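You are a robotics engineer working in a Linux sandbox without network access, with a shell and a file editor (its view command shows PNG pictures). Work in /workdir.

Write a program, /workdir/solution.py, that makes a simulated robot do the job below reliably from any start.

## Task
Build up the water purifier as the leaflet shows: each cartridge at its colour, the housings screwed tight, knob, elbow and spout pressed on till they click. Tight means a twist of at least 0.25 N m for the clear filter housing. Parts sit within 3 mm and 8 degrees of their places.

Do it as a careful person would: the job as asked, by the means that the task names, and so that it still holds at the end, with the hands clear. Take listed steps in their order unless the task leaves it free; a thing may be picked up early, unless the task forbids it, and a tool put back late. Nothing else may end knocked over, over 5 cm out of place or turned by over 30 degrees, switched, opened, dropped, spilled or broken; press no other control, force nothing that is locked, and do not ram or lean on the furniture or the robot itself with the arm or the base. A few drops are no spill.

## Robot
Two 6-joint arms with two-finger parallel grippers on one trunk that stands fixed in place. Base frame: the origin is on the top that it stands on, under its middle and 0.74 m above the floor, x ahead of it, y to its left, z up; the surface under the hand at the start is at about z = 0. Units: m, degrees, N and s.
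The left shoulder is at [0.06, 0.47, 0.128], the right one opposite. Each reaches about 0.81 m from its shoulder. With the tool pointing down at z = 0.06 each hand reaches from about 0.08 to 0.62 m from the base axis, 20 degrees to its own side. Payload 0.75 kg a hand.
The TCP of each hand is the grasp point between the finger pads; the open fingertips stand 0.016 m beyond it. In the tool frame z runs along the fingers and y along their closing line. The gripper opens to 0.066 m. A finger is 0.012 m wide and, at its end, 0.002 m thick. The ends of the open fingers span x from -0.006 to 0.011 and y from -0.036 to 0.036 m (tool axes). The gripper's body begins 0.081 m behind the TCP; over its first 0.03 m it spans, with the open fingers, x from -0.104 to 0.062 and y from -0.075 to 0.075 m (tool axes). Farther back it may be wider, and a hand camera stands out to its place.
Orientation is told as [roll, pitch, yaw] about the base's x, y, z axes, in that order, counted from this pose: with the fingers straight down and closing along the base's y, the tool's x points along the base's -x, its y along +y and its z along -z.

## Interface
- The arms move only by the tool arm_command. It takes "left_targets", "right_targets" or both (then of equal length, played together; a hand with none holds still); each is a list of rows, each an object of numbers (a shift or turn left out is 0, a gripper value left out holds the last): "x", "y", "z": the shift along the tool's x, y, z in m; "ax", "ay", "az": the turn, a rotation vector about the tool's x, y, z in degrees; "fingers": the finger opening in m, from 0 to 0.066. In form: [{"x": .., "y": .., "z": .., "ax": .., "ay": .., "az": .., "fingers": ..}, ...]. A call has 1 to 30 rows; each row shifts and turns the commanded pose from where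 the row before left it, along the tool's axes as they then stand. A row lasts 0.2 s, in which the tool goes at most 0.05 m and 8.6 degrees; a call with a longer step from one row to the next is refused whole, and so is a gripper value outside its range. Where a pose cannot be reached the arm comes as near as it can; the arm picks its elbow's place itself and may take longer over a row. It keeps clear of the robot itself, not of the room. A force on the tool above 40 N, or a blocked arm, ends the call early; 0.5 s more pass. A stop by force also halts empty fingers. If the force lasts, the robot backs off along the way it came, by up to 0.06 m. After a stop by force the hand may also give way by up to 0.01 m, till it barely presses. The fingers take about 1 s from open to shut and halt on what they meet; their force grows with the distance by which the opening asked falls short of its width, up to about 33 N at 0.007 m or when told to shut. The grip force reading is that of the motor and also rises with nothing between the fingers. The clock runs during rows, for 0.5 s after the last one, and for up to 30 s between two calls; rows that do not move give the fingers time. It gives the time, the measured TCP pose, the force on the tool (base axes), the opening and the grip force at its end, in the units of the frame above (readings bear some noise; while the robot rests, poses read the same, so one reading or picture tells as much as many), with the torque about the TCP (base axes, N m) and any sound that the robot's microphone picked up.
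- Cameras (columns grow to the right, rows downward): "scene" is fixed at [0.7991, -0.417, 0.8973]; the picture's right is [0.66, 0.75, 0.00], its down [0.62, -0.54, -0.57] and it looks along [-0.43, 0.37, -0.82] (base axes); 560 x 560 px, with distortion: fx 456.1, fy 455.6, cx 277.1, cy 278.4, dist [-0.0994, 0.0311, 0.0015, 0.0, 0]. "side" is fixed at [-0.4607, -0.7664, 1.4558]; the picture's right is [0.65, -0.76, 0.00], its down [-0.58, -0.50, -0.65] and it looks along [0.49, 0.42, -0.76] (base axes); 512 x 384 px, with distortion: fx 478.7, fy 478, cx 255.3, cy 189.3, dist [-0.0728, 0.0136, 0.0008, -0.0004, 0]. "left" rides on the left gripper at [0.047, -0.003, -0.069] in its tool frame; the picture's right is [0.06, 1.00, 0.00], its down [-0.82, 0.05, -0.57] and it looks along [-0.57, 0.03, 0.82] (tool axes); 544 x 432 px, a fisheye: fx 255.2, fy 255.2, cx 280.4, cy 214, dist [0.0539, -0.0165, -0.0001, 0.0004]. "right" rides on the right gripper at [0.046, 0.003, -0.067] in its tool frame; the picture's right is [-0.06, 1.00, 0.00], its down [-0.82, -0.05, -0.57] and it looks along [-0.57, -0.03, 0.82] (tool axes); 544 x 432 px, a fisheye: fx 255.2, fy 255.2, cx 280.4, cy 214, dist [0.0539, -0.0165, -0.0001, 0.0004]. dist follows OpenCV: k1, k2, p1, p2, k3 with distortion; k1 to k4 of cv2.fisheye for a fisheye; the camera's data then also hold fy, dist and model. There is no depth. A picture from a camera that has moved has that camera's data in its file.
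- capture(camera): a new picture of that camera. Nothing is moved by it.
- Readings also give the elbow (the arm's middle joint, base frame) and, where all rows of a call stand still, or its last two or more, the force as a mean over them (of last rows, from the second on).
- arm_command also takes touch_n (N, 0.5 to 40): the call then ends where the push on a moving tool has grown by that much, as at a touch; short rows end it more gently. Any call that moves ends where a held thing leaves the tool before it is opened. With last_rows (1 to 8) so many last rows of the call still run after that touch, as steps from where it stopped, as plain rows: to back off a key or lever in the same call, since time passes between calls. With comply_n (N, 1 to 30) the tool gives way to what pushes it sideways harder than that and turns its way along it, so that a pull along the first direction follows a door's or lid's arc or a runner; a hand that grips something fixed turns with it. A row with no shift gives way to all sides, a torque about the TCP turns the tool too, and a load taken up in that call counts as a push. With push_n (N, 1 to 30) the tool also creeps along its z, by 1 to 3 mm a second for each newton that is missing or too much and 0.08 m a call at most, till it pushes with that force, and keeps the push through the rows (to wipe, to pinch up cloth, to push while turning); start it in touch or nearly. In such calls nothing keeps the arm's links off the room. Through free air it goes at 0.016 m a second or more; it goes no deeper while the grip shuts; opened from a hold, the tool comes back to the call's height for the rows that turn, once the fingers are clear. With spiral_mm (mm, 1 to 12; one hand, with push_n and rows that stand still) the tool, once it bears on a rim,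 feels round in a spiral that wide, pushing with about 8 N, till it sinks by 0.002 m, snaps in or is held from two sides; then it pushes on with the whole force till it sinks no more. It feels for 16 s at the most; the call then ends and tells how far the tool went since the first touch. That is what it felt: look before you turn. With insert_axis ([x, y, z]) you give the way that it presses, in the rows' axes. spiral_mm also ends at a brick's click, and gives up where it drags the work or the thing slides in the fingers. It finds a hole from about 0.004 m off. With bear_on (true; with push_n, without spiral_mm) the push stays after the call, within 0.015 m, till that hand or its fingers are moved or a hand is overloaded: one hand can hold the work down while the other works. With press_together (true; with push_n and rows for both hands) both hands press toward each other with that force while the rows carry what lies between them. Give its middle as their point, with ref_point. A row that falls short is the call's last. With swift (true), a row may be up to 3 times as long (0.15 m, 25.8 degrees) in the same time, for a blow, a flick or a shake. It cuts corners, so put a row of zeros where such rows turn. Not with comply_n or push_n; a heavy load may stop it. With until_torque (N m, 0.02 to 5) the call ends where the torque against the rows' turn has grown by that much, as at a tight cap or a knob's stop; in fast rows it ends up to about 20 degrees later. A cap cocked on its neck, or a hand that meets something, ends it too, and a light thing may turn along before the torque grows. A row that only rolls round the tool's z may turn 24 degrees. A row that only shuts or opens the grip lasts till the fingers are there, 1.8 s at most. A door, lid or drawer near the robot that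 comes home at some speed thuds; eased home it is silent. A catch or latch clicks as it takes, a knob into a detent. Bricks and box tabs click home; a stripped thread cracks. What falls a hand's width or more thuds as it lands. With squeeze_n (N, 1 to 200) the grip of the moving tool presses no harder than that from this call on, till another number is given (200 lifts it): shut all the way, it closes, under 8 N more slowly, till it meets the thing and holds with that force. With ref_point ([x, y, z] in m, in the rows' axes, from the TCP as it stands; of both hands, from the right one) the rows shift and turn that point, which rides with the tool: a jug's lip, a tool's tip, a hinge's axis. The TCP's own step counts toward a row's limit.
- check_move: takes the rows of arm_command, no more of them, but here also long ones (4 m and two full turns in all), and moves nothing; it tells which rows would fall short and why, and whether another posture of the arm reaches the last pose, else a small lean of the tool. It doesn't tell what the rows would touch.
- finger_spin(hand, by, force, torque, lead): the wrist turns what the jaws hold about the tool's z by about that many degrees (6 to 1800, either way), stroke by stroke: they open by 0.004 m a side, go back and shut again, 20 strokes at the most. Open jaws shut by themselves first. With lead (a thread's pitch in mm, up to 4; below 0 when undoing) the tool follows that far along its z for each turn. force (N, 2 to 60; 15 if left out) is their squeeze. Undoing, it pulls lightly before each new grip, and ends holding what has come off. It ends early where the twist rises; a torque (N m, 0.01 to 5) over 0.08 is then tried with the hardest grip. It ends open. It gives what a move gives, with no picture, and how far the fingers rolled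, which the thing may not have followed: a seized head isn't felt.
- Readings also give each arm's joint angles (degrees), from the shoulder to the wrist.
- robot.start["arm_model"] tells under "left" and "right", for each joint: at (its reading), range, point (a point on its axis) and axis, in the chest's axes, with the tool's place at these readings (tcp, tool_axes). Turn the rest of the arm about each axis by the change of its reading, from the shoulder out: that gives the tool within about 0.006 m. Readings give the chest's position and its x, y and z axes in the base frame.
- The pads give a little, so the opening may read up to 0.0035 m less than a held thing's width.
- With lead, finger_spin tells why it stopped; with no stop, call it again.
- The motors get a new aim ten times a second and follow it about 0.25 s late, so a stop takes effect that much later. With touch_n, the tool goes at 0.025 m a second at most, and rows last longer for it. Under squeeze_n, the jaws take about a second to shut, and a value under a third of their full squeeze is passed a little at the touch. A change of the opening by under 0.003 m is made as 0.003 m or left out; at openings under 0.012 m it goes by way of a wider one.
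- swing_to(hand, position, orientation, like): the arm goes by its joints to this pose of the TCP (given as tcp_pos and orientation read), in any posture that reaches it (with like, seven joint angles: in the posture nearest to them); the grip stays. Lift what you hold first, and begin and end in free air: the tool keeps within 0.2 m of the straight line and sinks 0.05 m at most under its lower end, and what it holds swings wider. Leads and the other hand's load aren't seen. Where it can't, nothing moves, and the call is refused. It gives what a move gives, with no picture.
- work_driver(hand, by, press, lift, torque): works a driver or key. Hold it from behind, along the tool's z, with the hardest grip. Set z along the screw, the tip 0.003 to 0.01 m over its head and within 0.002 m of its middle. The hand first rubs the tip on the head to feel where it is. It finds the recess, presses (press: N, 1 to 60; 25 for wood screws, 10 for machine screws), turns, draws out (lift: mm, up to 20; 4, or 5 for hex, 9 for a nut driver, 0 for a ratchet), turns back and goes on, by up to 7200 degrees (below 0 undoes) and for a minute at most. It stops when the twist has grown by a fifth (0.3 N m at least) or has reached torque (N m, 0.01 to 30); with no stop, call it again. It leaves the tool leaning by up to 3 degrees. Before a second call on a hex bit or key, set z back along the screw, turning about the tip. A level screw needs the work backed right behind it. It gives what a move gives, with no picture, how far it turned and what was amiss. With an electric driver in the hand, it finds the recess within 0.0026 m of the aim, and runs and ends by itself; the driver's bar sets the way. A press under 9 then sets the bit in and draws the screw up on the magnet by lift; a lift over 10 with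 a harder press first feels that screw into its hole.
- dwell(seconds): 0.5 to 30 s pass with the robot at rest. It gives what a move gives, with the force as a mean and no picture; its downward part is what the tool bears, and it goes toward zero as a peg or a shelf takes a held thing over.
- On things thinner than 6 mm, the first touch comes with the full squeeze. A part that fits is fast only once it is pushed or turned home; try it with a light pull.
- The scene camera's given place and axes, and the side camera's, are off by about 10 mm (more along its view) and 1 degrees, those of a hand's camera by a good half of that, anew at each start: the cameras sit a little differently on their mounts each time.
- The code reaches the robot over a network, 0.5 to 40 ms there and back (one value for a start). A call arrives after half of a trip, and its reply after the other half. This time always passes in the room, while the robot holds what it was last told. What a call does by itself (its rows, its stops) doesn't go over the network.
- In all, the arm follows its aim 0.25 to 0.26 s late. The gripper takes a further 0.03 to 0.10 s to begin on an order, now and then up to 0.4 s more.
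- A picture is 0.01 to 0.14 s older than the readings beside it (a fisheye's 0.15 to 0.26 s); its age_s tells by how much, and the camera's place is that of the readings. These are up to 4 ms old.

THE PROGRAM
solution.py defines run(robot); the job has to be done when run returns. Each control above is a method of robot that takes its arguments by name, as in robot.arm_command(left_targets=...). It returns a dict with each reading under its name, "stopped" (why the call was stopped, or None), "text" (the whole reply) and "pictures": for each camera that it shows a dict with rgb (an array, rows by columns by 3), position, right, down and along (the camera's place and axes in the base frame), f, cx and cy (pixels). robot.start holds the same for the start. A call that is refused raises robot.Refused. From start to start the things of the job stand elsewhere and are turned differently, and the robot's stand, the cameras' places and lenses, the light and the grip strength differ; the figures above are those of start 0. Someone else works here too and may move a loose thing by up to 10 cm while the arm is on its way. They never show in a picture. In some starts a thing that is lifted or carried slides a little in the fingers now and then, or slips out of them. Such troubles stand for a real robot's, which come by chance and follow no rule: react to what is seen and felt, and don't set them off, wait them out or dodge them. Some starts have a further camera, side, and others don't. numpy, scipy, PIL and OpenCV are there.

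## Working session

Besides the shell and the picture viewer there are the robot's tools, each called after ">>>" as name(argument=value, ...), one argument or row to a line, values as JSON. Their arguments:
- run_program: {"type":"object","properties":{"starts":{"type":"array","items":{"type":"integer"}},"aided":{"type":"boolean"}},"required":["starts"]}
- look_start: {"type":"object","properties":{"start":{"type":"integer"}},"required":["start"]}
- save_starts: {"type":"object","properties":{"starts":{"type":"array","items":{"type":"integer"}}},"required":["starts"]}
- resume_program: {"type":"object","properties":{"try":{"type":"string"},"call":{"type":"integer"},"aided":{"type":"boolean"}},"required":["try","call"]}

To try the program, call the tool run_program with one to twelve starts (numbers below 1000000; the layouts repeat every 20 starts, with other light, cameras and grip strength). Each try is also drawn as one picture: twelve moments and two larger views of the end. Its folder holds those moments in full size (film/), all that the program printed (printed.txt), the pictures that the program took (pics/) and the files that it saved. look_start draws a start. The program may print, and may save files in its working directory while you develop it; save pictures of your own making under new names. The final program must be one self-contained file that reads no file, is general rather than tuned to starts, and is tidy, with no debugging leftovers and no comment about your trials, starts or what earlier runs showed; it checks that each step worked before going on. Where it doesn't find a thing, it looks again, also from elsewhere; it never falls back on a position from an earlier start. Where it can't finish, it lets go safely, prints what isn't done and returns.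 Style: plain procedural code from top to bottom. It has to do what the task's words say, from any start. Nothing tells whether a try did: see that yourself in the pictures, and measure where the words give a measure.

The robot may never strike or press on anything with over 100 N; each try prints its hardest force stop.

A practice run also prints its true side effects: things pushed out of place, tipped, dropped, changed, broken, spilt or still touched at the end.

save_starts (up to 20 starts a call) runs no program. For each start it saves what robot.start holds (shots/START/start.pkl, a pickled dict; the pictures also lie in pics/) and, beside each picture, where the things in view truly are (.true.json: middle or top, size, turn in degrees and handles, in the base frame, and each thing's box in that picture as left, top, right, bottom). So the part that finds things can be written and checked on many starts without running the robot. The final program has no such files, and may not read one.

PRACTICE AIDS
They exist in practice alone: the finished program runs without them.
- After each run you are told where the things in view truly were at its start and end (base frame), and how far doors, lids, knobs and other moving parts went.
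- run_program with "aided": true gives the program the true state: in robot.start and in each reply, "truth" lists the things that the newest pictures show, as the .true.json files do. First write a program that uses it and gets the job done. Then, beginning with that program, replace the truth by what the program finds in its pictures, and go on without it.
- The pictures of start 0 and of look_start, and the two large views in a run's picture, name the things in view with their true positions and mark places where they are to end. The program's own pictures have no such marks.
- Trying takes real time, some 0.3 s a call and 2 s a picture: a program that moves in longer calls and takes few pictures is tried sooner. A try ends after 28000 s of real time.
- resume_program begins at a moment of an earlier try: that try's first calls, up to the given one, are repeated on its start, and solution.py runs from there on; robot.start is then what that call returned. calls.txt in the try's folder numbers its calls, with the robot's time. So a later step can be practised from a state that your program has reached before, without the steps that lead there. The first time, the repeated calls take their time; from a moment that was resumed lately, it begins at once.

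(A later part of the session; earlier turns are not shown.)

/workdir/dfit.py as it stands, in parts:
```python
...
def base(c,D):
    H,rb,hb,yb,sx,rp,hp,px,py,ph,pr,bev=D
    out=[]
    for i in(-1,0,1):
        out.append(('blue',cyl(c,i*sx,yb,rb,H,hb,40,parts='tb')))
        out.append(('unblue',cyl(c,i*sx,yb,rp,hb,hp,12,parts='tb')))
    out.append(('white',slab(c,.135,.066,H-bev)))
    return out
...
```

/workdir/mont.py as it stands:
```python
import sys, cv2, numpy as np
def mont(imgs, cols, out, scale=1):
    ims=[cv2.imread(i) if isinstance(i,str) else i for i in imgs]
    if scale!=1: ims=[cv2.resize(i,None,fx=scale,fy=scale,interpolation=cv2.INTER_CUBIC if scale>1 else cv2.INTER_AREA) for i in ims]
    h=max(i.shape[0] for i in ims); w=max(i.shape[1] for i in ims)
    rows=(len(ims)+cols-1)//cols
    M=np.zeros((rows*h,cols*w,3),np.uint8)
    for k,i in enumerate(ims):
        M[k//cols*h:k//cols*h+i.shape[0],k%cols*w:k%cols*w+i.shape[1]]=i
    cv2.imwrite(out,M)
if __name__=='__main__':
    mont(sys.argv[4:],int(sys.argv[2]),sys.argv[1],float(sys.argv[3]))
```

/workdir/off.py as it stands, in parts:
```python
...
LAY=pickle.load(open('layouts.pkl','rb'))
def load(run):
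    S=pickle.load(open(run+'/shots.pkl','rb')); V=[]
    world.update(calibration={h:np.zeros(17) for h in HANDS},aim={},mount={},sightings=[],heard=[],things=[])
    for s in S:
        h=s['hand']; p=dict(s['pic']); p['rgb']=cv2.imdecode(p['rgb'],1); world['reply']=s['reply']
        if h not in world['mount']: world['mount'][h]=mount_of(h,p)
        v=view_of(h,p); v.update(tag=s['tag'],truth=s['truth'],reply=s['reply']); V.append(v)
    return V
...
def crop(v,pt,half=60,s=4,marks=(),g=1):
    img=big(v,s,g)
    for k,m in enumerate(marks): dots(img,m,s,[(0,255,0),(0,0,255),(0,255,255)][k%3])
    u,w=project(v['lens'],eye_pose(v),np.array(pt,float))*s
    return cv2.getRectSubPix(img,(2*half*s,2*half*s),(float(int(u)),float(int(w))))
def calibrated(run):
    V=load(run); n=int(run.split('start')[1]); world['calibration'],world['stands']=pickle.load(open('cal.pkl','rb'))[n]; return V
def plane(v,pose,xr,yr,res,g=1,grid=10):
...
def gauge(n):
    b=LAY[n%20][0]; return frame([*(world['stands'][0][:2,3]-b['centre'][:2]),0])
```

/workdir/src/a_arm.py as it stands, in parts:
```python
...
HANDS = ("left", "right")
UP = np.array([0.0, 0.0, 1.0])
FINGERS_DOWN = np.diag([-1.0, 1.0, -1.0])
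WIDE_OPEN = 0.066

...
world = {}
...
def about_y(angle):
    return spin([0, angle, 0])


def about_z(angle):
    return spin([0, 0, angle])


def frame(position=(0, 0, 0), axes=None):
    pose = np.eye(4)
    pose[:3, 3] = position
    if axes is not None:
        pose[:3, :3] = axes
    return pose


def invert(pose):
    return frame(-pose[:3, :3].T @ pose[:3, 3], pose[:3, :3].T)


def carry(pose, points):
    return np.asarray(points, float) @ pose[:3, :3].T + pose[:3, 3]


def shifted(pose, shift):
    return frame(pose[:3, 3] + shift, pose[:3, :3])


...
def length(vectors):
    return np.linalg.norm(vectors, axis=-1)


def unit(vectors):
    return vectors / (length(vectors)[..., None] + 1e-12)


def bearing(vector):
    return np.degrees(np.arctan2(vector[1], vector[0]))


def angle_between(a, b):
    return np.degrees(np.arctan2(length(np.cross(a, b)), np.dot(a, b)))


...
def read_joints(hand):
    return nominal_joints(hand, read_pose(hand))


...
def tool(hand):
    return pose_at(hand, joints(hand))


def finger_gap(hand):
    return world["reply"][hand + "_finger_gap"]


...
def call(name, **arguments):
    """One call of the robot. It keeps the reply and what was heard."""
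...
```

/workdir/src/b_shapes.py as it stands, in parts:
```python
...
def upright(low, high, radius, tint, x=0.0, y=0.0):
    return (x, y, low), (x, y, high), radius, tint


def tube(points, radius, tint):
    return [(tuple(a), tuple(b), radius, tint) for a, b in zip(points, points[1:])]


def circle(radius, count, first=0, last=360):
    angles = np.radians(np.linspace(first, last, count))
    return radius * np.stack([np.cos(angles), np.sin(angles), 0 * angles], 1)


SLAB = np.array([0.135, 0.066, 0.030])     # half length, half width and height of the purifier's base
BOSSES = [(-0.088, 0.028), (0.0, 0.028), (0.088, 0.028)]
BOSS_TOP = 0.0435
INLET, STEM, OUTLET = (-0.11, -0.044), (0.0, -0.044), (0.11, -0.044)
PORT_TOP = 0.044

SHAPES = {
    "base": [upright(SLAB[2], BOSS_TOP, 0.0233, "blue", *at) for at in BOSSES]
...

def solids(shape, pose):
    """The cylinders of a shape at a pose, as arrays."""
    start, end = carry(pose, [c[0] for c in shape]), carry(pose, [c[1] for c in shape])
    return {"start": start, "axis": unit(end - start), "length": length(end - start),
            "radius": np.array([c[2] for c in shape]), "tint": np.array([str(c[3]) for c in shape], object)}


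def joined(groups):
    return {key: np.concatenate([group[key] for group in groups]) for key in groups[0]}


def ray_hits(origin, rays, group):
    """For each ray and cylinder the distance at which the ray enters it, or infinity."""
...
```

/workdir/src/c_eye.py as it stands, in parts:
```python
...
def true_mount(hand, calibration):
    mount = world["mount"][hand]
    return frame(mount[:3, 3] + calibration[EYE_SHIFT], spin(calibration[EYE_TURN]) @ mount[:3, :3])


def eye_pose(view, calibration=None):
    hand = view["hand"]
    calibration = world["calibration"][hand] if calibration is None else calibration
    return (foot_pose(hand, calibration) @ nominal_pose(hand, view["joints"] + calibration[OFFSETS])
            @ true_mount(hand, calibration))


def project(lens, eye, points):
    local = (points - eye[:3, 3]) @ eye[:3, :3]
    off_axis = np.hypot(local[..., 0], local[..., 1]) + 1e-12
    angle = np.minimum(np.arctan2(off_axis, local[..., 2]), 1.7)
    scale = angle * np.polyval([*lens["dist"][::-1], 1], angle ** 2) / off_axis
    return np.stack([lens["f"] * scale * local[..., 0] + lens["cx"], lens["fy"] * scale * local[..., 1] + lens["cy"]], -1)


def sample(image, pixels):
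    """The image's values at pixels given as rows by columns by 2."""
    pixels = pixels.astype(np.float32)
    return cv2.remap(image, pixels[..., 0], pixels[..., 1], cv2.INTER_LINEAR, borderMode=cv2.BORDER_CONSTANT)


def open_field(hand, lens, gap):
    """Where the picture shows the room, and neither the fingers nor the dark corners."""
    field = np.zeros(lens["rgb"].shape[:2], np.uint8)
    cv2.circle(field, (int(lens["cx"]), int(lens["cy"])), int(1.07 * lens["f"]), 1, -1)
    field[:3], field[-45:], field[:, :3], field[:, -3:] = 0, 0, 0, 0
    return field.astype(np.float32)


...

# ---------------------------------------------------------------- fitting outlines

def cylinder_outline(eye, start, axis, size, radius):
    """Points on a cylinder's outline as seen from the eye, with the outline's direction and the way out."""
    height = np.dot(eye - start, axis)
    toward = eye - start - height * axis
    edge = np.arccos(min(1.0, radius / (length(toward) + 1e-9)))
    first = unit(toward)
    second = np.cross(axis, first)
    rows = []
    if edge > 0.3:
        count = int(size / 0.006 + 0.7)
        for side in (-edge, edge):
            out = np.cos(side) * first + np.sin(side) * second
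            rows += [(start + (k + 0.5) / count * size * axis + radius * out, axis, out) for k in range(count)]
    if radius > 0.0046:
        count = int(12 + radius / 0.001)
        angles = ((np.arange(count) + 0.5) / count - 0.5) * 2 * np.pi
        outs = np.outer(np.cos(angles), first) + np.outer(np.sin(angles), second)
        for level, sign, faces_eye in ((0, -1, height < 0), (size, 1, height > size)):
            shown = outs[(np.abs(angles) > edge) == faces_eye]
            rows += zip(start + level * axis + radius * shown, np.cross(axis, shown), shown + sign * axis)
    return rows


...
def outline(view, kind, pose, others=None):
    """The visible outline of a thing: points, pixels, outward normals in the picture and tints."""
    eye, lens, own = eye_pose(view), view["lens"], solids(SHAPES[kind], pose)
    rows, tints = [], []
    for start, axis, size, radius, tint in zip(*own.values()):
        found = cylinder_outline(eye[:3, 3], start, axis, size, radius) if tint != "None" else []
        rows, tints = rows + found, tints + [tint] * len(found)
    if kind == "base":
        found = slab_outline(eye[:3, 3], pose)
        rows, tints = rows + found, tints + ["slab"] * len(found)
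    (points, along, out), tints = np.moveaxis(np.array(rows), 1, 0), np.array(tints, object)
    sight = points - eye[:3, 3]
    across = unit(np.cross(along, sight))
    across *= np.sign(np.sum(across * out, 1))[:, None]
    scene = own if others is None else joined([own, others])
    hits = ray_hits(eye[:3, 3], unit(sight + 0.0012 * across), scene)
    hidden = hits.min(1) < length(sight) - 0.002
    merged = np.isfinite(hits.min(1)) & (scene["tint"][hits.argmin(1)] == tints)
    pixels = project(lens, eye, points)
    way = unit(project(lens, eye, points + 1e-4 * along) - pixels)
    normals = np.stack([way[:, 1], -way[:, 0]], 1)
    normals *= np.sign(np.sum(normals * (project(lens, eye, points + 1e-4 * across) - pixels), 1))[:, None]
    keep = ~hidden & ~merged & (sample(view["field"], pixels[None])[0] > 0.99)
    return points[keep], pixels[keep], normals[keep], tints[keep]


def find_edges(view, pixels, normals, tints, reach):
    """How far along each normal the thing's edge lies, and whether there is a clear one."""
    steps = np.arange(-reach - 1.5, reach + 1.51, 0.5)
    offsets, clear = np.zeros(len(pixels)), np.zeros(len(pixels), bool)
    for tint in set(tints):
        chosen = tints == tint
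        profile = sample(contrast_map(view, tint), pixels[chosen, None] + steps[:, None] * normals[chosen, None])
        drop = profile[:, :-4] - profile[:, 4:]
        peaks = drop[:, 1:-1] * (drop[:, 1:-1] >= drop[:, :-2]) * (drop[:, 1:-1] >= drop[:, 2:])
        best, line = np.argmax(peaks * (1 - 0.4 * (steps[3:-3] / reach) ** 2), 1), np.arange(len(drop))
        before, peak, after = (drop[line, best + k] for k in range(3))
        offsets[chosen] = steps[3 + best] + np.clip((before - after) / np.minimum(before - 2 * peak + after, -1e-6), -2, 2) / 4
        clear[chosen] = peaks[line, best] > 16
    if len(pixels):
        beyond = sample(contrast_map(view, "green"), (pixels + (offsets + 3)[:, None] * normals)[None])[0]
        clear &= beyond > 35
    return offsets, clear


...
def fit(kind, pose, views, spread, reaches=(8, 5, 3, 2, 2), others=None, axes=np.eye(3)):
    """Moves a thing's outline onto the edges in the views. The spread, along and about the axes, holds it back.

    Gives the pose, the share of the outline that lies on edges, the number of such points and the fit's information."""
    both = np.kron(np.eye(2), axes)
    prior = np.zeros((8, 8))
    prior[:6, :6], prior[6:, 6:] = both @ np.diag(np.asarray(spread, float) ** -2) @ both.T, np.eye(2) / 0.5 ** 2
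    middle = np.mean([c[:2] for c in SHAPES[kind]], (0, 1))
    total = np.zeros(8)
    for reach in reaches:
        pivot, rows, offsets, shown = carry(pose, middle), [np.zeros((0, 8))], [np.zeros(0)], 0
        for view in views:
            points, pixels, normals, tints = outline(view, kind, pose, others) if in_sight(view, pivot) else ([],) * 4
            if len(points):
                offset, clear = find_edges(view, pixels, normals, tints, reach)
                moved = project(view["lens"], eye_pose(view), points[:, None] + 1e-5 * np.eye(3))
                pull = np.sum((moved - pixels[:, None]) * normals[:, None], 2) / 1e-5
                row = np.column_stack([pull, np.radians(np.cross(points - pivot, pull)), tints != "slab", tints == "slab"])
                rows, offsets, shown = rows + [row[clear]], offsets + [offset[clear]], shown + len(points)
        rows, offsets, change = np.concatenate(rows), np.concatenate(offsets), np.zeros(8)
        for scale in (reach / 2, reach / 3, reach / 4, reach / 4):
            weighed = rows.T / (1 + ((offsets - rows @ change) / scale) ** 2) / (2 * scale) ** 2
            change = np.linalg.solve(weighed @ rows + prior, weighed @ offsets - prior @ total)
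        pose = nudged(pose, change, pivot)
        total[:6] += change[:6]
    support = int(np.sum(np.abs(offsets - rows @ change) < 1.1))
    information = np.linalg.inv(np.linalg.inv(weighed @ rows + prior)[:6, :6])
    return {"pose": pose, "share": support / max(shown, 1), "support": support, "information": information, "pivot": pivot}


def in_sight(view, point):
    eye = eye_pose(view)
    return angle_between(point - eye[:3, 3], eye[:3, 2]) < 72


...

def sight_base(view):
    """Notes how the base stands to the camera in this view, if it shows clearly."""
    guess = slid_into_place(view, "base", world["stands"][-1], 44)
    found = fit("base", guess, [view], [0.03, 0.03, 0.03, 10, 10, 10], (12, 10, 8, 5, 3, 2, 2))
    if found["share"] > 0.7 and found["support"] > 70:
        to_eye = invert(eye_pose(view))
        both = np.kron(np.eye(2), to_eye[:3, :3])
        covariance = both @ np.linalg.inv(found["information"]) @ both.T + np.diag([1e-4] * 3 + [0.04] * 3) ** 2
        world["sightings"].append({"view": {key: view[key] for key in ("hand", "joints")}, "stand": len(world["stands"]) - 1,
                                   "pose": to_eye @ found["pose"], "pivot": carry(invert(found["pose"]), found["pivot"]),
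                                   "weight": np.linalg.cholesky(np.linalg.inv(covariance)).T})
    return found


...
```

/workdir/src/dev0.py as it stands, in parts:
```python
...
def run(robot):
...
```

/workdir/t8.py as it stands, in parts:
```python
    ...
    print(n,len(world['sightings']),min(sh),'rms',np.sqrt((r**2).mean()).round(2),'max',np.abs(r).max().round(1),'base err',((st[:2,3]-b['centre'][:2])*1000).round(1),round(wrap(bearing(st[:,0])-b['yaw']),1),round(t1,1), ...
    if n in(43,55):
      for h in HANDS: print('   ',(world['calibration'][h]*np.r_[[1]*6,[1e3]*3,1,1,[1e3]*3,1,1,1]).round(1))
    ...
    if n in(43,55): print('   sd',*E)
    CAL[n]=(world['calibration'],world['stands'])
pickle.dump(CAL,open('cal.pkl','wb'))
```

View /workdir/v/a.png

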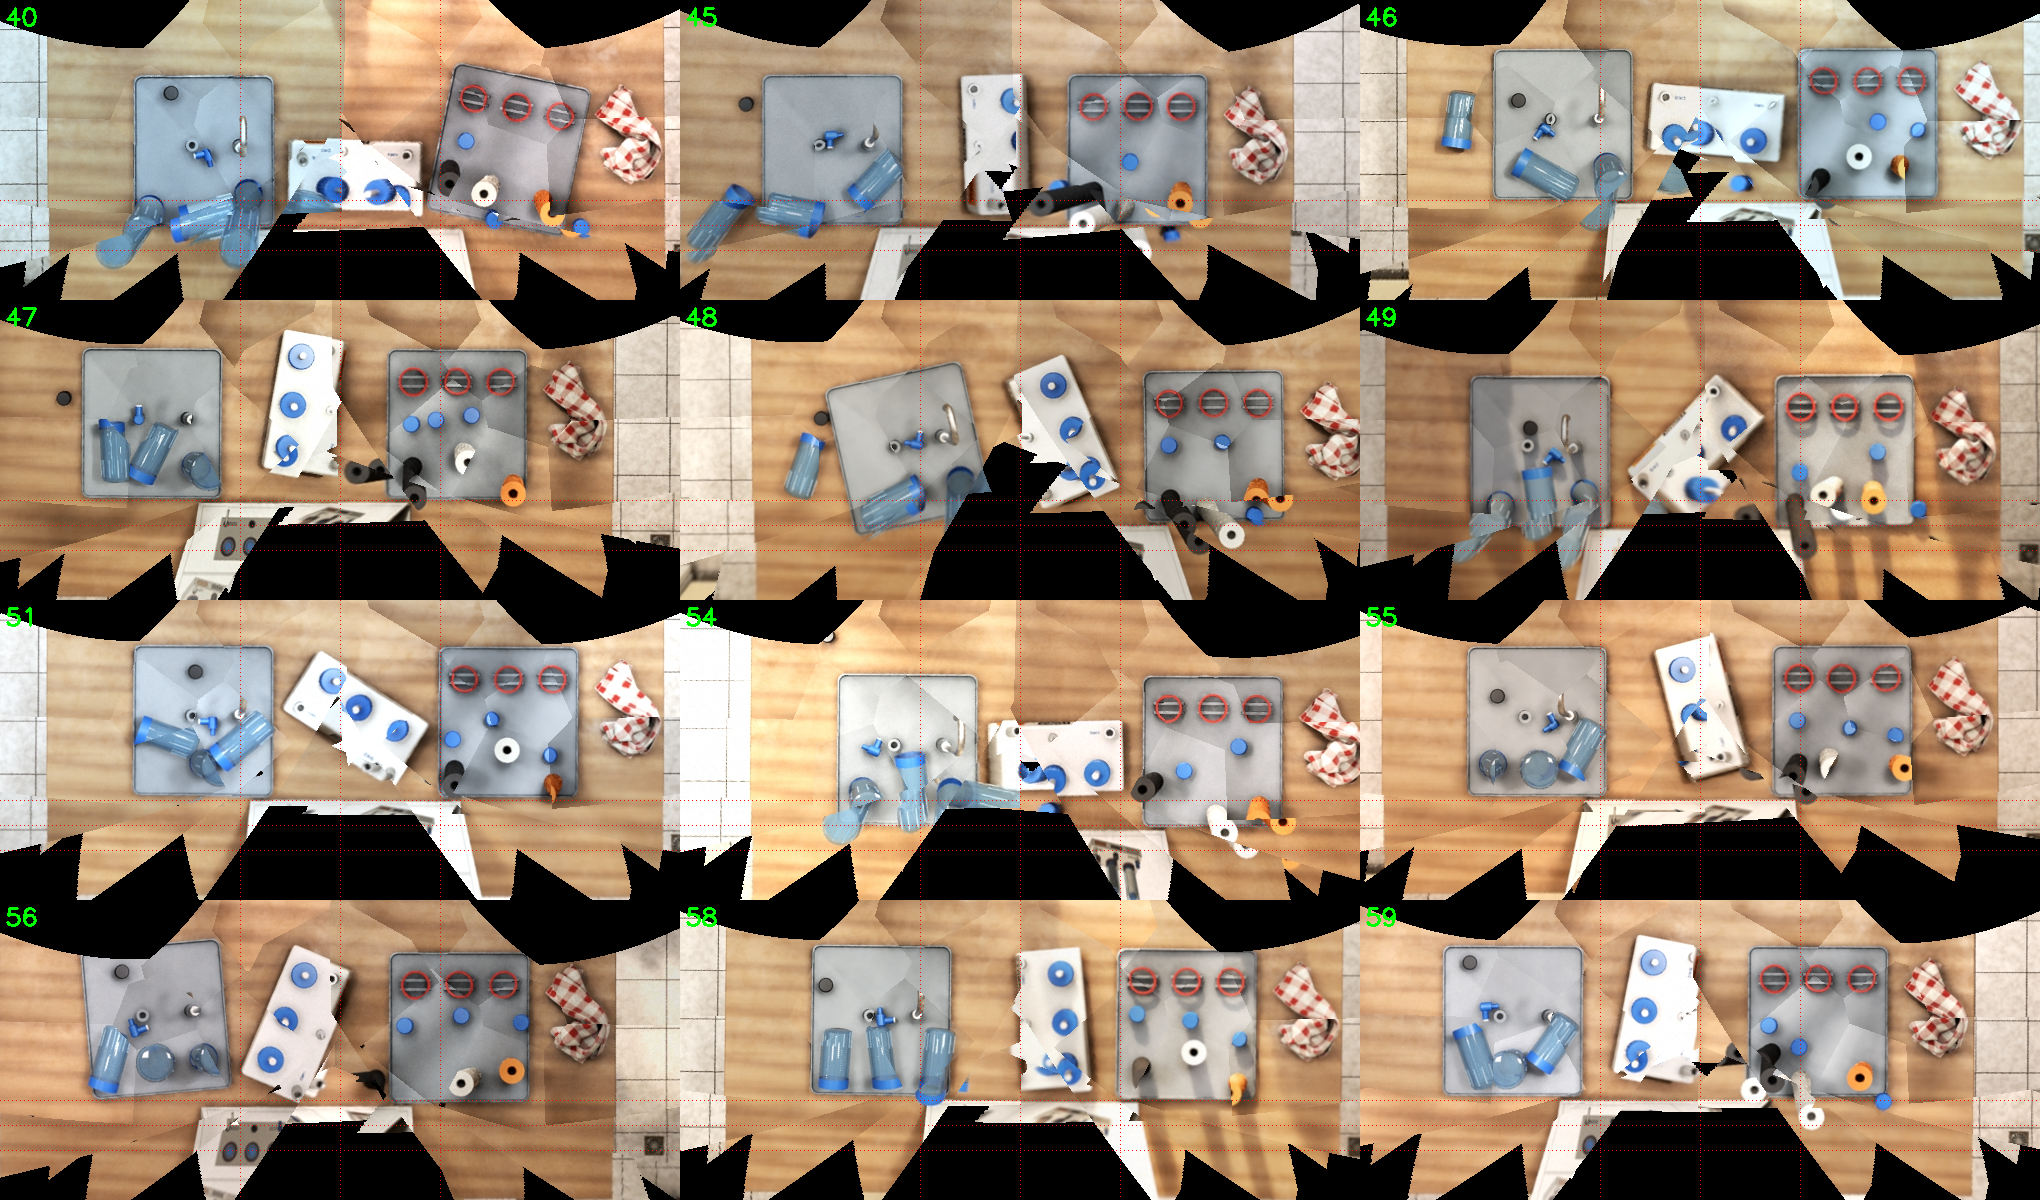

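```bash
cd /workdir; python3 - <<'E'
s=open('src/b_shapes.py').read()
a=s.index('SHAPES = {'); b=s.index('def solids')
s=s[:a]+'''RING_RADIUS, RING_WALL = 0.026, 0.0022
CARTRIDGES = ("white", "black", "orange")

SHAPES = {
    "base": [upright(SLAB[2], BOSS_TOP, 0.0233, "blue", *at) for at in BOSSES]
    + [upright(BOSS_TOP, 0.058, 0.006, None, *at) for at in BOSSES]
    + [upright(SLAB[2], PORT_TOP, 0.0095, None, *at) for at in (INLET, OUTLET)]
    + [upright(SLAB[2], 0.046, 0.0035, None, *STEM)],
    "ring": tube(circle(RING_RADIUS * 1.0086, 25), RING_WALL, "red"),
    "stopper": [upright(0, 0.008, 0.0065, "blue"), upright(0.008, 0.018, 0.016, "blue")],
    "housing": [upright(0, 0.016, 0.028, "blue"), upright(0.016, 0.106, 0.027, "clear"), upright(0.106, 0.114, 0.023, "clear")],
    "knob": [upright(0, 0.019, 0.014, "black")],
    "elbow": [upright(0, 0.014, 0.005, "blue"), upright(0.014, 0.036, 0.009, "blue"),
              ((0, 0, 0.0275), (0, -0.025, 0.0275), 0.0063, "blue"), ((0, -0.025, 0.0275), (0, -0.028, 0.0275), 0.006, None)],
    "spout": [upright(0, 0.014, 0.005, None), upright(0.014, 0.028, 0.009, "steel"), upright(0.028, 0.101, 0.0045, "steel")]
    + tube(circle(0.0245, 7, 0, 180)[:, [2, 0, 1]] + [0, -0.0245, 0.101], 0.0045, "steel"),
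    "holder": [upright(0, 0.014, 0.011, "black")],
}
for colour in CARTRIDGES:
    SHAPES[colour] = [upright(0, 0.085, 0.019, colour), upright(-0.0002, 0.0852, 0.007, "hole")]

# How things lie when they are loose: their turn from upright, their origin's height, and how many bearings to try.
STANDING, ON_HEAD = np.eye(3), about_y(180)
POSTURES = {
    "ring": [(STANDING, height, 1) for height in (0.0095, 0.002, 0.03, 0.042)],
    "stopper": [(STANDING, 0, 1), (about_y(37), 0.004, 8), (about_y(90), 0.016, 8), (ON_HEAD, 0.018, 1)],
    "housing": [(STANDING, 0, 1), (about_y(90), 0.028, 24), (ON_HEAD, 0.114, 1)],
    "knob": [(STANDING, 0, 1), (about_y(90), 0.014, 8)],
    "elbow": [(STANDING, 0, 12), (about_y(90), 0.009, 12), (about_y(-90), 0.009, 12)],
    "spout": [(STANDING, 0.007, 24), (about_y(90), 0.007, 36), (about_y(-90), 0.007, 36)],
    "holder": [(STANDING, 0, 1)],
    **{colour: [(STANDING, 0, 1), (about_y(90), 0.019, 24)] for colour in CARTRIDGES},
}


def middle_of(kind):
    ends = np.reshape([c[:2] for c in SHAPES[kind]], (-1, 3))
    return (ends.min(0) + ends.max(0)) / 2


'''+s[b:]+'''

def distances(points, group):
    """For each point and cylinder how far the point is outside it; below zero it is inside."""
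    height = points @ group["axis"].T - np.sum(group["start"] * group["axis"], 1)
    square = np.sum(points ** 2, 1)[:, None] - 2 * points @ group["start"].T + np.sum(group["start"] ** 2, 1) - height ** 2
    beside, beyond = np.sqrt(np.maximum(square, 0)) - group["radius"], np.maximum(-height, height - group["length"])
    return np.minimum(np.maximum(beside, beyond), 0) + np.hypot(np.maximum(beside, 0), np.maximum(beyond, 0))
'''
open('src/b_shapes.py','w').write(s)

s=open('src/c_eye.py').read()
a=s.index('def open_field'); b=s.index('# ---------------------------------------------------------------- fitting outlines')
s=s[:a]+'''def finger_section(depth, gap):
    """The x and y ranges of one finger at this z of the tool."""
    back = FINGERTIP - depth
    return ((max(-0.002 - 0.45 * back, -0.028), min(0.010 + 0.37 * back, 0.033)),
            (gap / 2, gap / 2 + min(0.002 + 0.38 * back, 0.025)))


def open_field(hand, lens, gap):
    """Where the picture shows the room, and neither the fingers nor the dark corners."""
    field = np.zeros(lens["rgb"].shape[:2], np.uint8)
    cv2.circle(field, (int(lens["cx"]), int(lens["cy"])), int(1.07 * lens["f"]), 1, -1)
    field[:3], field[-45:], field[:, :3], field[:, -3:] = 0, 0, 0, 0
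    eye = true_mount(hand, world["calibration"][hand])
    for side, depth in itertools.product((-1, 1), np.arange(FINGERTIP, -0.075, -0.008)):
        corners = [(x, side * y, z) for z in (depth, depth - 0.008) for xs, ys in [finger_section(z, gap)]
                   for x in np.linspace(*xs, 4) for y in np.linspace(*ys, 3)]
        cv2.fillConvexPoly(field, cv2.convexHull(project(lens, eye, np.array(corners)).astype(np.int32)), 0)
    return cv2.erode(field, np.ones((7, 7), np.uint8)).astype(np.float32)


def view_of(hand, picture):
    return {"hand": hand, "joints": read_joints(hand), "lens": picture, "maps": {},
            "field": open_field(hand, picture, finger_gap(hand))}


def look(hand):
    call("dwell", seconds=0.5)
    return view_of(hand, world["robot"].capture(camera=hand)["pictures"][hand])


def balanced(view):
    """The picture without the camera's colour cast, scaled so that its usual brightness is 160."""
    if "balanced" not in view["maps"]:
        picture = view["lens"]["rgb"].astype(np.float32) * world["white"][view["hand"]].astype(np.float32)
        usual = np.median(picture[::4, ::4, 1][view["field"][::4, ::4] > 0])
        view["maps"]["balanced"] = picture * np.float32(np.clip(160 / max(usual, 1), 0.7, 1.6))
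    return view["maps"]["balanced"]


def standing_out(view):
    """How much each pixel differs from the background around it."""
    picture = np.clip(balanced(view) * 0.8, 0, 255).astype(np.uint8)
    difference = cv2.GaussianBlur(picture.astype(np.float32) - cv2.medianBlur(picture, 51), (0, 0), 0.8)
    return np.abs(difference[..., 1]) + 1.5 * np.abs(difference[..., 2] - difference[..., 0])


def contrast_map(view, tint):
    """A picture that is brighter on things of this tint than around them."""
    if tint not in view["maps"]:
        red, green, blue = np.moveaxis(balanced(view), 2, 0)
        recipe = {"blue": lambda: 0.55 * blue - red, "clear": lambda: 1.5 * (0.9 * blue - red), "red": lambda: red - green,
                  "orange": lambda: 0.7 * red - blue, "white": lambda: blue, "slab": lambda: blue, "green": lambda: green,
                  "black": lambda: -np.maximum(red, blue), "hole": lambda: -red,
                  "steel": lambda: 60 * np.tanh(standing_out(view) / 30)}
        view["maps"][tint] = np.ascontiguousarray(recipe[tint](), np.float32)
    return view["maps"][tint]


def ramp(values, low, high):
    return np.clip((values - low) / (high - low), 0, 1)


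def likeness_map(view, tint):
    """From 0 to 1, how much each pixel looks like this tint."""
    if ("like", tint) not in view["maps"]:
        red, green, blue = np.moveaxis(balanced(view), 2, 0)
        cool, ruddy, yellow = ((a - b) / (a + b + 20) for a, b in ((blue, red), (red, green), (green, blue)))
        grey, bright = ramp(np.abs(cool), 0.16, 0.09), view["lens"]["rgb"][..., 1]
        recipe = {"blue": lambda: ramp(cool, 0.2, 0.36), "clear": lambda: ramp(cool, 0.07, 0.14),
                  "red": lambda: ramp(ruddy, 0.14, 0.26) * ramp(yellow, 0.16, 0.08),
                  "orange": lambda: ramp(cool, -0.3, -0.42) * ramp(yellow, 0.1, 0.2) * ramp(red, 70, 110),
                  "white": lambda: np.maximum(ramp(green, 175, 215), ramp(bright, 235.0, 250.0)) * grey,
                  "black": lambda: ramp(np.maximum(red, blue), 125, 90), "hole": lambda: ramp(red, 110, 60),
                  "steel": lambda: ramp(contrast_map(view, "steel"), 15, 40),
                  "wood": lambda: ramp(cool, -0.08, -0.14) * ramp(cool, -0.48, -0.4) * ramp(yellow, 0.02, 0.06)}
        view["maps"]["like", tint] = np.ascontiguousarray(recipe[tint](), np.float32)
    return view["maps"]["like", tint]


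'''+s[b:]
s=s.replace("middle = np.mean([c[:2] for c in SHAPES[kind]], (0, 1))\n    total = np.zeros(8)","middle, total = middle_of(kind), np.zeros(8)")
s=s.replace("clear &= beyond > 35","clear &= (beyond > 30) | (tints == \"hole\")")
s=s.replace("""        found = cylinder_outline(eye[:3, 3], start, axis, size, radius) if tint != "None" else []
""","""        found = cylinder_outline(eye[:3, 3], start, axis, size, radius, tint == "hole") if tint != "None" else []
""").replace("def cylinder_outline(eye, start, axis, size, radius):","def cylinder_outline(eye, start, axis, size, radius, bore):")
s=s.replace("    if edge > 0.3:\n","    if edge > 0.3 and not bore:\n").replace("shown = outs[(np.abs(angles) > edge) == faces_eye]","shown = outs[np.full(count, faces_eye) if bore else (np.abs(angles) > edge) == faces_eye]")
s=s.replace("""        to_eye = invert(eye_pose(view))
""","""        to_eye = invert(eye_pose(view))
        note_white(view, found["pose"])
""").replace("def sight_base(view):",'''def note_white(view, pose):
    """Takes the camera's colour cast from the white top of the base."""
    spots = carry(pose, [(x, -0.015, SLAB[2]) for x in np.linspace(-0.12, 0.12, 25)])
    pixels = project(view["lens"], eye_pose(view), spots)[None]
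    colours = sample(view["lens"]["rgb"], pixels)[0].astype(float)
    usable = (sample(view["field"], pixels)[0] > 0.99) & (colours.max(1) < 245) & (colours.min(1) > 120)
    casts = world["casts"][view["hand"]]
    casts.extend(colours[usable, 1:2] / colours[usable])
    world["white"][view["hand"]] = np.median(casts, 0)


def sight_base(view):''')
open('src/c_eye.py','w').write(s)
s=open('src/a_arm.py').read().replace("WIDE_OPEN = 0.066","WIDE_OPEN, FINGERTIP = 0.066, 0.016"); open('src/a_arm.py','w').write(s)
s=open('off.py').read().replace("heard=[],things=[])","heard=[],things=[],white={h:np.ones(3) for h in HANDS},casts={h:[np.ones(3)] for h in HANDS})")
s=s.replace("V=load(run); n=int(run.split('start')[1]); world['calibration'],world['stands']=pickle.load(open('cal.pkl','rb'))[n]; return V","""V=load(run); n=int(run.split('start')[1]); world['calibration'],world['stands'],world['white']=pickle.load(open('cal.pkl','rb'))[n]
    for v in V: v['field']=open_field(v['hand'],v['lens'],v['reply'][v['hand']+'_finger_gap'])
    return V""")
open('off.py','w').write(s)
s=open('t8.py').read().replace("CAL[n]=(world['calibration'],world['stands'])","CAL[n]=(world['calibration'],world['stands'],world['white']); print('   ',*[(world['white'][h].round(2),len(world['casts'][h])) for h in HANDS])").replace("if n in(43,55)","if 0"); open('t8.py','w').write(s)
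E
cat > src/d_find.py <<'E'


# ---------------------------------------------------------------- finding things

CELL = 0.002
BENCH = (0.06, 0.64, -0.70, 0.70)     # x and y ranges in which things are looked for
TRAY_TOP = 0.004
LOOSE = [0.01, 0.01, 0.002, 3, 3, 25]


def chart(views, area=BENCH):
    """A top view of an area that is drawn from several pictures, at any height."""
    xs, ys = np.arange(area[0], area[1], CELL), np.arange(area[2], area[3], CELL)
    return {"views": views, "corner": np.array([xs[0], ys[0]]), "cells": np.stack(np.meshgrid(xs, ys, indexing="ij"), -1),
            "rays": {}, "layers": {}}


def layer(sheet, tint, height):
    """The mean and the greatest likeness of a tint over the views, in the plane at this height."""
    level = round(height / CELL)
    if level not in sheet["rays"]:
        coarse = sheet["cells"][::5, ::5]
        points, sheet["rays"][level] = np.dstack([coarse, np.full(coarse.shape[:2], level * CELL)]), []
        for view in sheet["views"]:
            eye = eye_pose(view)
            nearness = ramp(length(points - eye[:3, 3]), 0.62, 0.3) ** 2
            sheet["rays"][level].append(np.dstack([project(view["lens"], eye, points), nearness]).astype(np.float32))
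    if (tint, level) not in sheet["layers"]:
        size = sheet["cells"].shape[1::-1]
        total, weights, best = (np.zeros(size[::-1], np.float32) for _ in range(3))
        for view, coarse in zip(sheet["views"], sheet["rays"][level]):
            fine = cv2.warpAffine(coarse, np.diag([5.0, 5.0, 0])[:2], size, borderMode=cv2.BORDER_REPLICATE)
            weight, value = sample(view["field"], fine) * fine[..., 2], sample(likeness_map(view, tint), fine)
            total, weights, best = total + weight * value, weights + weight, np.maximum(best, value * (weight > 0.1))
        sheet["layers"][tint, level] = total / (weights + 0.1), best
    return sheet["layers"][tint, level]


def match_map(sheet, kind, pose):
    """How well a thing, turned and raised as the pose says, matches at each cell."""
    group = solids(SHAPES[kind], pose)
    ends = np.concatenate([group["start"], group["start"] + group["axis"] * group["length"][:, None]])
    steps = np.arange(0, length(ends[:, :2]).max() + group["radius"].max() + 0.008, CELL)
    steps = np.concatenate([-steps[:0:-1], steps])
    cells = np.stack(np.meshgrid(steps, steps, indexing="ij"), -1).reshape(-1, 2)
    score, tints = 0, sorted(set(group["tint"]) - {"None"})
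    for tint in tints:
        own = group["tint"] == tint
        low, high = ends[np.tile(own, 2), 2].min(), ends[np.tile(own, 2), 2].max()
        shares = (0.97,) if tint == "hole" else (0.6,) if high - low < 0.025 else (0.35, 0.65, 0.95)
        for height in CELL * np.round((low + (high - low) * np.array(shares)) / CELL):
            apart = distances(np.column_stack([cells, np.full(len(cells), height)]), group)
            inside = (apart[:, own].min(1) < 0) & ((apart[:, group["tint"] == "hole"] > 0.002).all(1) | (tint == "hole"))
            around = (apart[:, own].min(1) > 0.002) & (apart[:, own].min(1) < 0.008)
            if tint == "clear":
                around &= apart.min(1) > 0.002
            kernel = inside / max(inside.sum(), 1) - 0.6 * around / max(around.sum(), 1)
            score = score + cv2.filter2D(layer(sheet, tint, height)[0], -1, kernel.reshape(len(steps), -1).astype(np.float32),
                                         borderType=cv2.BORDER_CONSTANT) / len(shares)
    return score / len(tints)


def peaks(sheet, scores, count):
    """The best cells of several score maps, as (score, x, y, number of the map)."""
    best = np.max(scores, 0)
    rows, columns = np.nonzero((best == cv2.dilate(best, np.ones((13, 13), np.uint8))) & (best > 0.12))
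    found = [(best[r, c], *sheet["cells"][r, c], int(np.argmax([score[r, c] for score in scores]))) for r, c in zip(rows, columns)]
    return sorted(found, reverse=True)[:count]


def colour_share(kind, pose, views, others=None):
    """How much of the thing's inside shows its tints."""
    own, values = solids(SHAPES[kind], pose), []
    scene = own if others is None else joined([own, others])
    for view in (view for view in views if in_sight(view, pose[:3, 3])):
        eye = eye_pose(view)
        points = outline(view, kind, pose, others)[0]
        points = points + np.minimum(own["radius"].max() / 2, 0.004) * unit(
            own["start"][np.argmin(distances(points, own), 1)] - points) * (kind not in ("ring", "spout"))
        points = np.concatenate([own["start"] + own["axis"] * own["length"][:, None] * share for share in (0.2, 0.5, 0.8)]
                                + [points] * (kind not in ("ring", "spout")))
        hits = ray_hits(eye[:3, 3], unit(points - eye[:3, 3]), scene)
        first, pixels = hits.argmin(1), project(view["lens"], eye, points)[None]
        shown = np.isfinite(hits.min(1)) & (first < len(own["tint"])) & (sample(view["field"], pixels)[0] > 0.99)
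        for tint in set(scene["tint"][first[shown]]) - {"None"}:
            values.extend(sample(likeness_map(view, tint), pixels)[0][shown & (scene["tint"][first] == tint)])
    return float(np.mean(values)) if values else 0.0


def nearest_views(views, point, count=6):
    def shows(view):
        return in_sight(view, point) and sample(view["field"], project(view["lens"], eye_pose(view), point)[None, None])[0, 0] > 0

    return sorted(filter(shows, views), key=lambda view: length(eye_pose(view)[:3, 3] - point))[:count]


def solids_of(things):
    return joined([solids(SHAPES[thing["kind"]], thing["pose"]) for thing in things]) if things else None


def overlaps(kind, pose, others):
    own = solids(SHAPES[kind], pose)
    cores = np.concatenate([own["start"] + own["axis"] * own["length"][:, None] * share for share in (0.1, 0.5, 0.9)])
    return others is not None and distances(cores, others).min() < 0


def candidates(sheet, kind, count, others):
    """Fitted poses of things of this kind in the charted area, the most convincing first."""
    found = []
    for rank, (axes, height, bearings) in enumerate(POSTURES[kind]):
        poses = [frame([0, 0, height + TRAY_TOP], about_z(360 * k / bearings) @ axes) for k in range(bearings)]
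        poses = [shifted(pose, -(pose[:3, :3] @ middle_of(kind)) * [1, 1, 0]) for pose in poses]
        for score, x, y, number in peaks(sheet, [match_map(sheet, kind, pose) for pose in poses], count + 5):
            pose = shifted(poses[number], [x, y, 0])
            if not overlaps(kind, pose, others):
                views = nearest_views(sheet["views"], carry(pose, middle_of(kind)))
                result = fit(kind, pose, views, LOOSE, (6, 4, 3, 2), others)
                result.update(kind=kind, rank=rank, seed=score, colour=colour_share(kind, result["pose"], views, others))
                result["merit"] = result["share"] * result["colour"]
                found.append(result)
    return sorted(found, key=lambda result: -result["merit"])
E
python3 t8.py 2>&1 | cut -c1-150 | head -12
cat > t10.py <<'E'
from off import *
NAME={'ring':'ring','stopper':'stopper','housing':'housing','knob':'knob','elbow':'elbow','spout':'spout','white':'white','black':'black filter','orange':'orange'}
def truths(n,kind): return [carry(gauge(n),t['centre']) for t in LAY[n%20] if NAME.get(kind,'#') in t['name']]
if __name__=='__main__':
  for n in map(int,sys.argv[1].split(',')):
    V=calibrated(f'runs/021_start{n}'); sheet=chart([v for v in V if v['tag']=='survey']); base=dict(kind='base',pose=world['stands'][0])
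    for kind in sys.argv[2].split(','):
        t=time.process_time(); T=truths(n,kind); C=candidates(sheet,kind,len(T),solids_of([base]))
        print(n,kind,round(time.process_time()-t,1),'s')
        for c in C[:len(T)+int(sys.argv[3])]:
            d=[c['pivot']-p for p in T] or [c['pivot']]; k=np.argmin(length(np.array(d)))
            print(f"   r{c['rank']} seed {c['seed']:.2f} share {c['share']:.2f} n{c['support']} col {c['colour']:.2f} #{k}",(d[k]*1000).round(1),'tilt',round(angle_between(c['pose'][:3,2],UP),1))
E
python3 t10.py 40 ring,stopper,housing,knob,elbow,spout,white,black,orange 2
```

```text
43 20 0.96 rms 0.74 max 2.2 base err [5.7 2.1] 0.0 0.7 0.9
    (array([1.  , 1.  , 1.02]), 60) (array([1.01, 1.  , 1.  ]), 35)
40 20 0.93 rms 0.68 max 1.7 base err [3.6 1.5] 0.3 0.7 0.9
    (array([0.93, 1.  , 1.04]), 31) (array([1.12, 1.  , 0.95]), 48)
45 20 0.98 rms 0.76 max 2.1 base err [ 2.4 -1. ] 0.0 0.6 0.8
    (array([1., 1., 1.]), 127) (array([1., 1., 1.]), 235)
46 20 0.95 rms 0.8 max 2.0 base err [1.8 0.3] 0.0 0.7 1.2
    (array([1.08, 1.  , 0.99]), 11) (array([0.98, 1.  , 1.05]), 26)
47 20 0.96 rms 0.73 max 2.1 base err [ 1.8 -1.4] 0.2 0.7 1.0
    (array([0.97, 1.  , 1.05]), 111) (array([1.  , 1.  , 1.04]), 177)
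48 20 0.96 rms 0.98 max 4.5 base err [-2.3  0.4] 0.2 0.6 0.8
    (array([0.99, 1.  , 1.03]), 197) (array([0.97, 1.  , 1.06]), 68)
40 ring 2.5 s
   r1 seed 0.81 share 1.00 n220 col 1.00 #1 [-2.2 -0.3 -0.3] tilt 0.6
   r0 seed 0.92 share 1.00 n219 col 1.00 #1 [-2.3 -0.2  0.7] tilt 0.9
   r1 seed 0.80 share 1.00 n262 col 1.00 #2 [-1.9 -0.7 -0.5] tilt 0.8
   r0 seed 0.92 share 1.00 n261 col 1.00 #2 [-1.9 -0.6  0.2] tilt 0.9
   r0 seed 0.89 share 1.00 n255 col 0.99 #0 [-2.7 -0.   1.4] tilt 0.7
40 stopper 1.7 s
   r0 seed 0.88 share 1.00 n186 col 0.89 #2 [-1.7  0.4 -0.7] tilt 0.9
   r1 seed 0.80 share 0.99 n184 col 0.89 #2 [ 0.4 -0.3  0.4] tilt 35.0
   r3 seed 0.87 share 1.00 n186 col 0.88 #2 [-1.5  0.2  6.2] tilt 179.1
   r3 seed 0.90 share 0.82 n152 col 0.81 #0 [-0.9  1.7  6.5] tilt 177.9
   r0 seed 0.80 share 0.78 n146 col 0.77 #0 [-2.3  1.5  0.7] tilt 0.9
40 housing 2.4 s
   r1 seed 0.55 share 0.62 n295 col 0.64 #1 [1.5 0.5 0.3] tilt 90.3
   r0 seed 0.35 share 0.56 n342 col 0.67 #0 [-0.1  1.6  0.5] tilt 0.3
   r0 seed 0.36 share 0.60 n352 col 0.46 #2 [1.7 0.4 0.2] tilt 0.2
   r2 seed 0.28 share 0.59 n340 col 0.42 #0 [-1.2  1.4 -4.1] tilt 179.3
   r2 seed 0.29 share 0.67 n334 col 0.33 #2 [ 0.3  1.3 -4.5] tilt 178.6
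40 knob 0.7 s
   r0 seed 0.84 share 1.00 n128 col 0.99 #0 [ 0.9  0.1 -1.2] tilt 0.3
   r1 seed 0.79 share 0.58 n74 col 0.96 #0 [ 0.9 -0.   1.1] tilt 91.2
   r0 seed 0.53 share 0.76 n136 col 0.67 #0 [105.1 138.    0.1] tilt 0.5
40 elbow 1.8 s
   r2 seed 0.85 share 0.86 n237 col 0.92 #0 [ 1.9 -0.9  0.7] tilt 88.3
   r1 seed 0.82 share 0.51 n151 col 0.75 #0 [5.  5.3 0.5] tilt 91.2
   r2 seed 0.66 share 0.46 n124 col 0.59 #0 [110.6 592.8   2.7] tilt 89.0
40 spout 2.8 s
   r2 seed 0.48 share 0.32 n115 col 0.99 #0 [-24.4 582.8 -63.1] tilt 91.2
   r1 seed 0.48 share 0.29 n102 col 0.98 #0 [-60.9 590.8 -63.8] tilt 88.7
   r2 seed 0.49 share 0.45 n57 col 0.64 #0 [-134.  -357.8  -67. ] tilt 91.1
40 white 1.6 s
   r0 seed 0.53 share 0.76 n301 col 0.46 #0 [-2.5  0.1  1.1] tilt 0.6
   r1 seed 0.30 share 0.29 n99 col 0.78 #0 [ -70.3 -218.3  -21.9] tilt 90.9
   r1 seed 0.30 share 0.28 n94 col 0.74 #0 [ -71.8 -328.   -22.3] tilt 91.0
40 black 1.4 s
   r0 seed 0.57 share 0.97 n437 col 1.00 #0 [-0.9  1.  -0.5] tilt 0.7
   r1 seed 0.51 share 0.27 n108 col 0.52 #0 [  0.3 -10.9 -25.5] tilt 89.3
   r0 seed 0.28 share 0.22 n97 col 0.40 #0 [-33.6 -37.8  -0.3] tilt 1.2
40 orange 1.4 s
   r0 seed 0.54 share 0.90 n351 col 0.65 #0 [-2.5  0.6  0.8] tilt 0.7
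   r0 seed 0.27 share 0.85 n383 col 0.11 #0 [ -62.9 -185.9   -0.6] tilt 0.7
   r1 seed 0.23 share 0.24 n92 col 0.36 #0 [ 19.2  16.5 -24.2] tilt 92.8
```

```bash
cd /workdir; cat > t9.py <<'E'
from t10 import *
n=40; V=calibrated(f'runs/021_start{n}'); sheet=chart([v for v in V if v['tag']=='survey']); base=solids_of([dict(kind='base',pose=world['stands'][0])]); ims=[]
def show(kind,c,k,half=55):
    for v in nearest_views(sheet['views'],c['pivot'])[:k]:
        P,uv,nn,t=outline(v,kind,c['pose']); o,cl=find_edges(v,uv,nn,t,3); ims.append(crop(v,c['pivot'],half,4,[uv,(uv+o[:,None]*nn)[cl]]))
C=candidates(sheet,'housing',3,base); show('housing',C[0],2); show('housing',C[1],2)
POSTURES['spout']=POSTURES['spout'][:1]; C=candidates(sheet,'spout',1,base); T=truths(n,'spout')[0]
for c in C: print(c['seed'],c['share'],(c['pivot']-T)*1e3,bearing(c['pose'][:,0]))
c=min(C,key=lambda c:length(c['pivot']-T)); show('spout',c,4)
mont(ims,4,'v/a.png')
E
python3 t9.py
```

```text
0.55816984 0.2672413793103448 [-150.096 -339.694   -2.076] -64.94423468834744
0.58465576 0.1792452830188679 [-130.023 -306.475   -2.037] -171.17984159092273
0.5722115 0.11764705882352941 [-107.83   675.329   -1.897] 29.490487843606743
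0.5527614 0.11494252873563218 [-299.497  238.565   -2.382] 166.7262509826504
0.5540361 0.058823529411764705 [-129.875  678.824   -2.033] 153.88396186815342
0.5728788 0.027522935779816515 [-121.666  705.92    -2.56 ] 166.0130062419709
```

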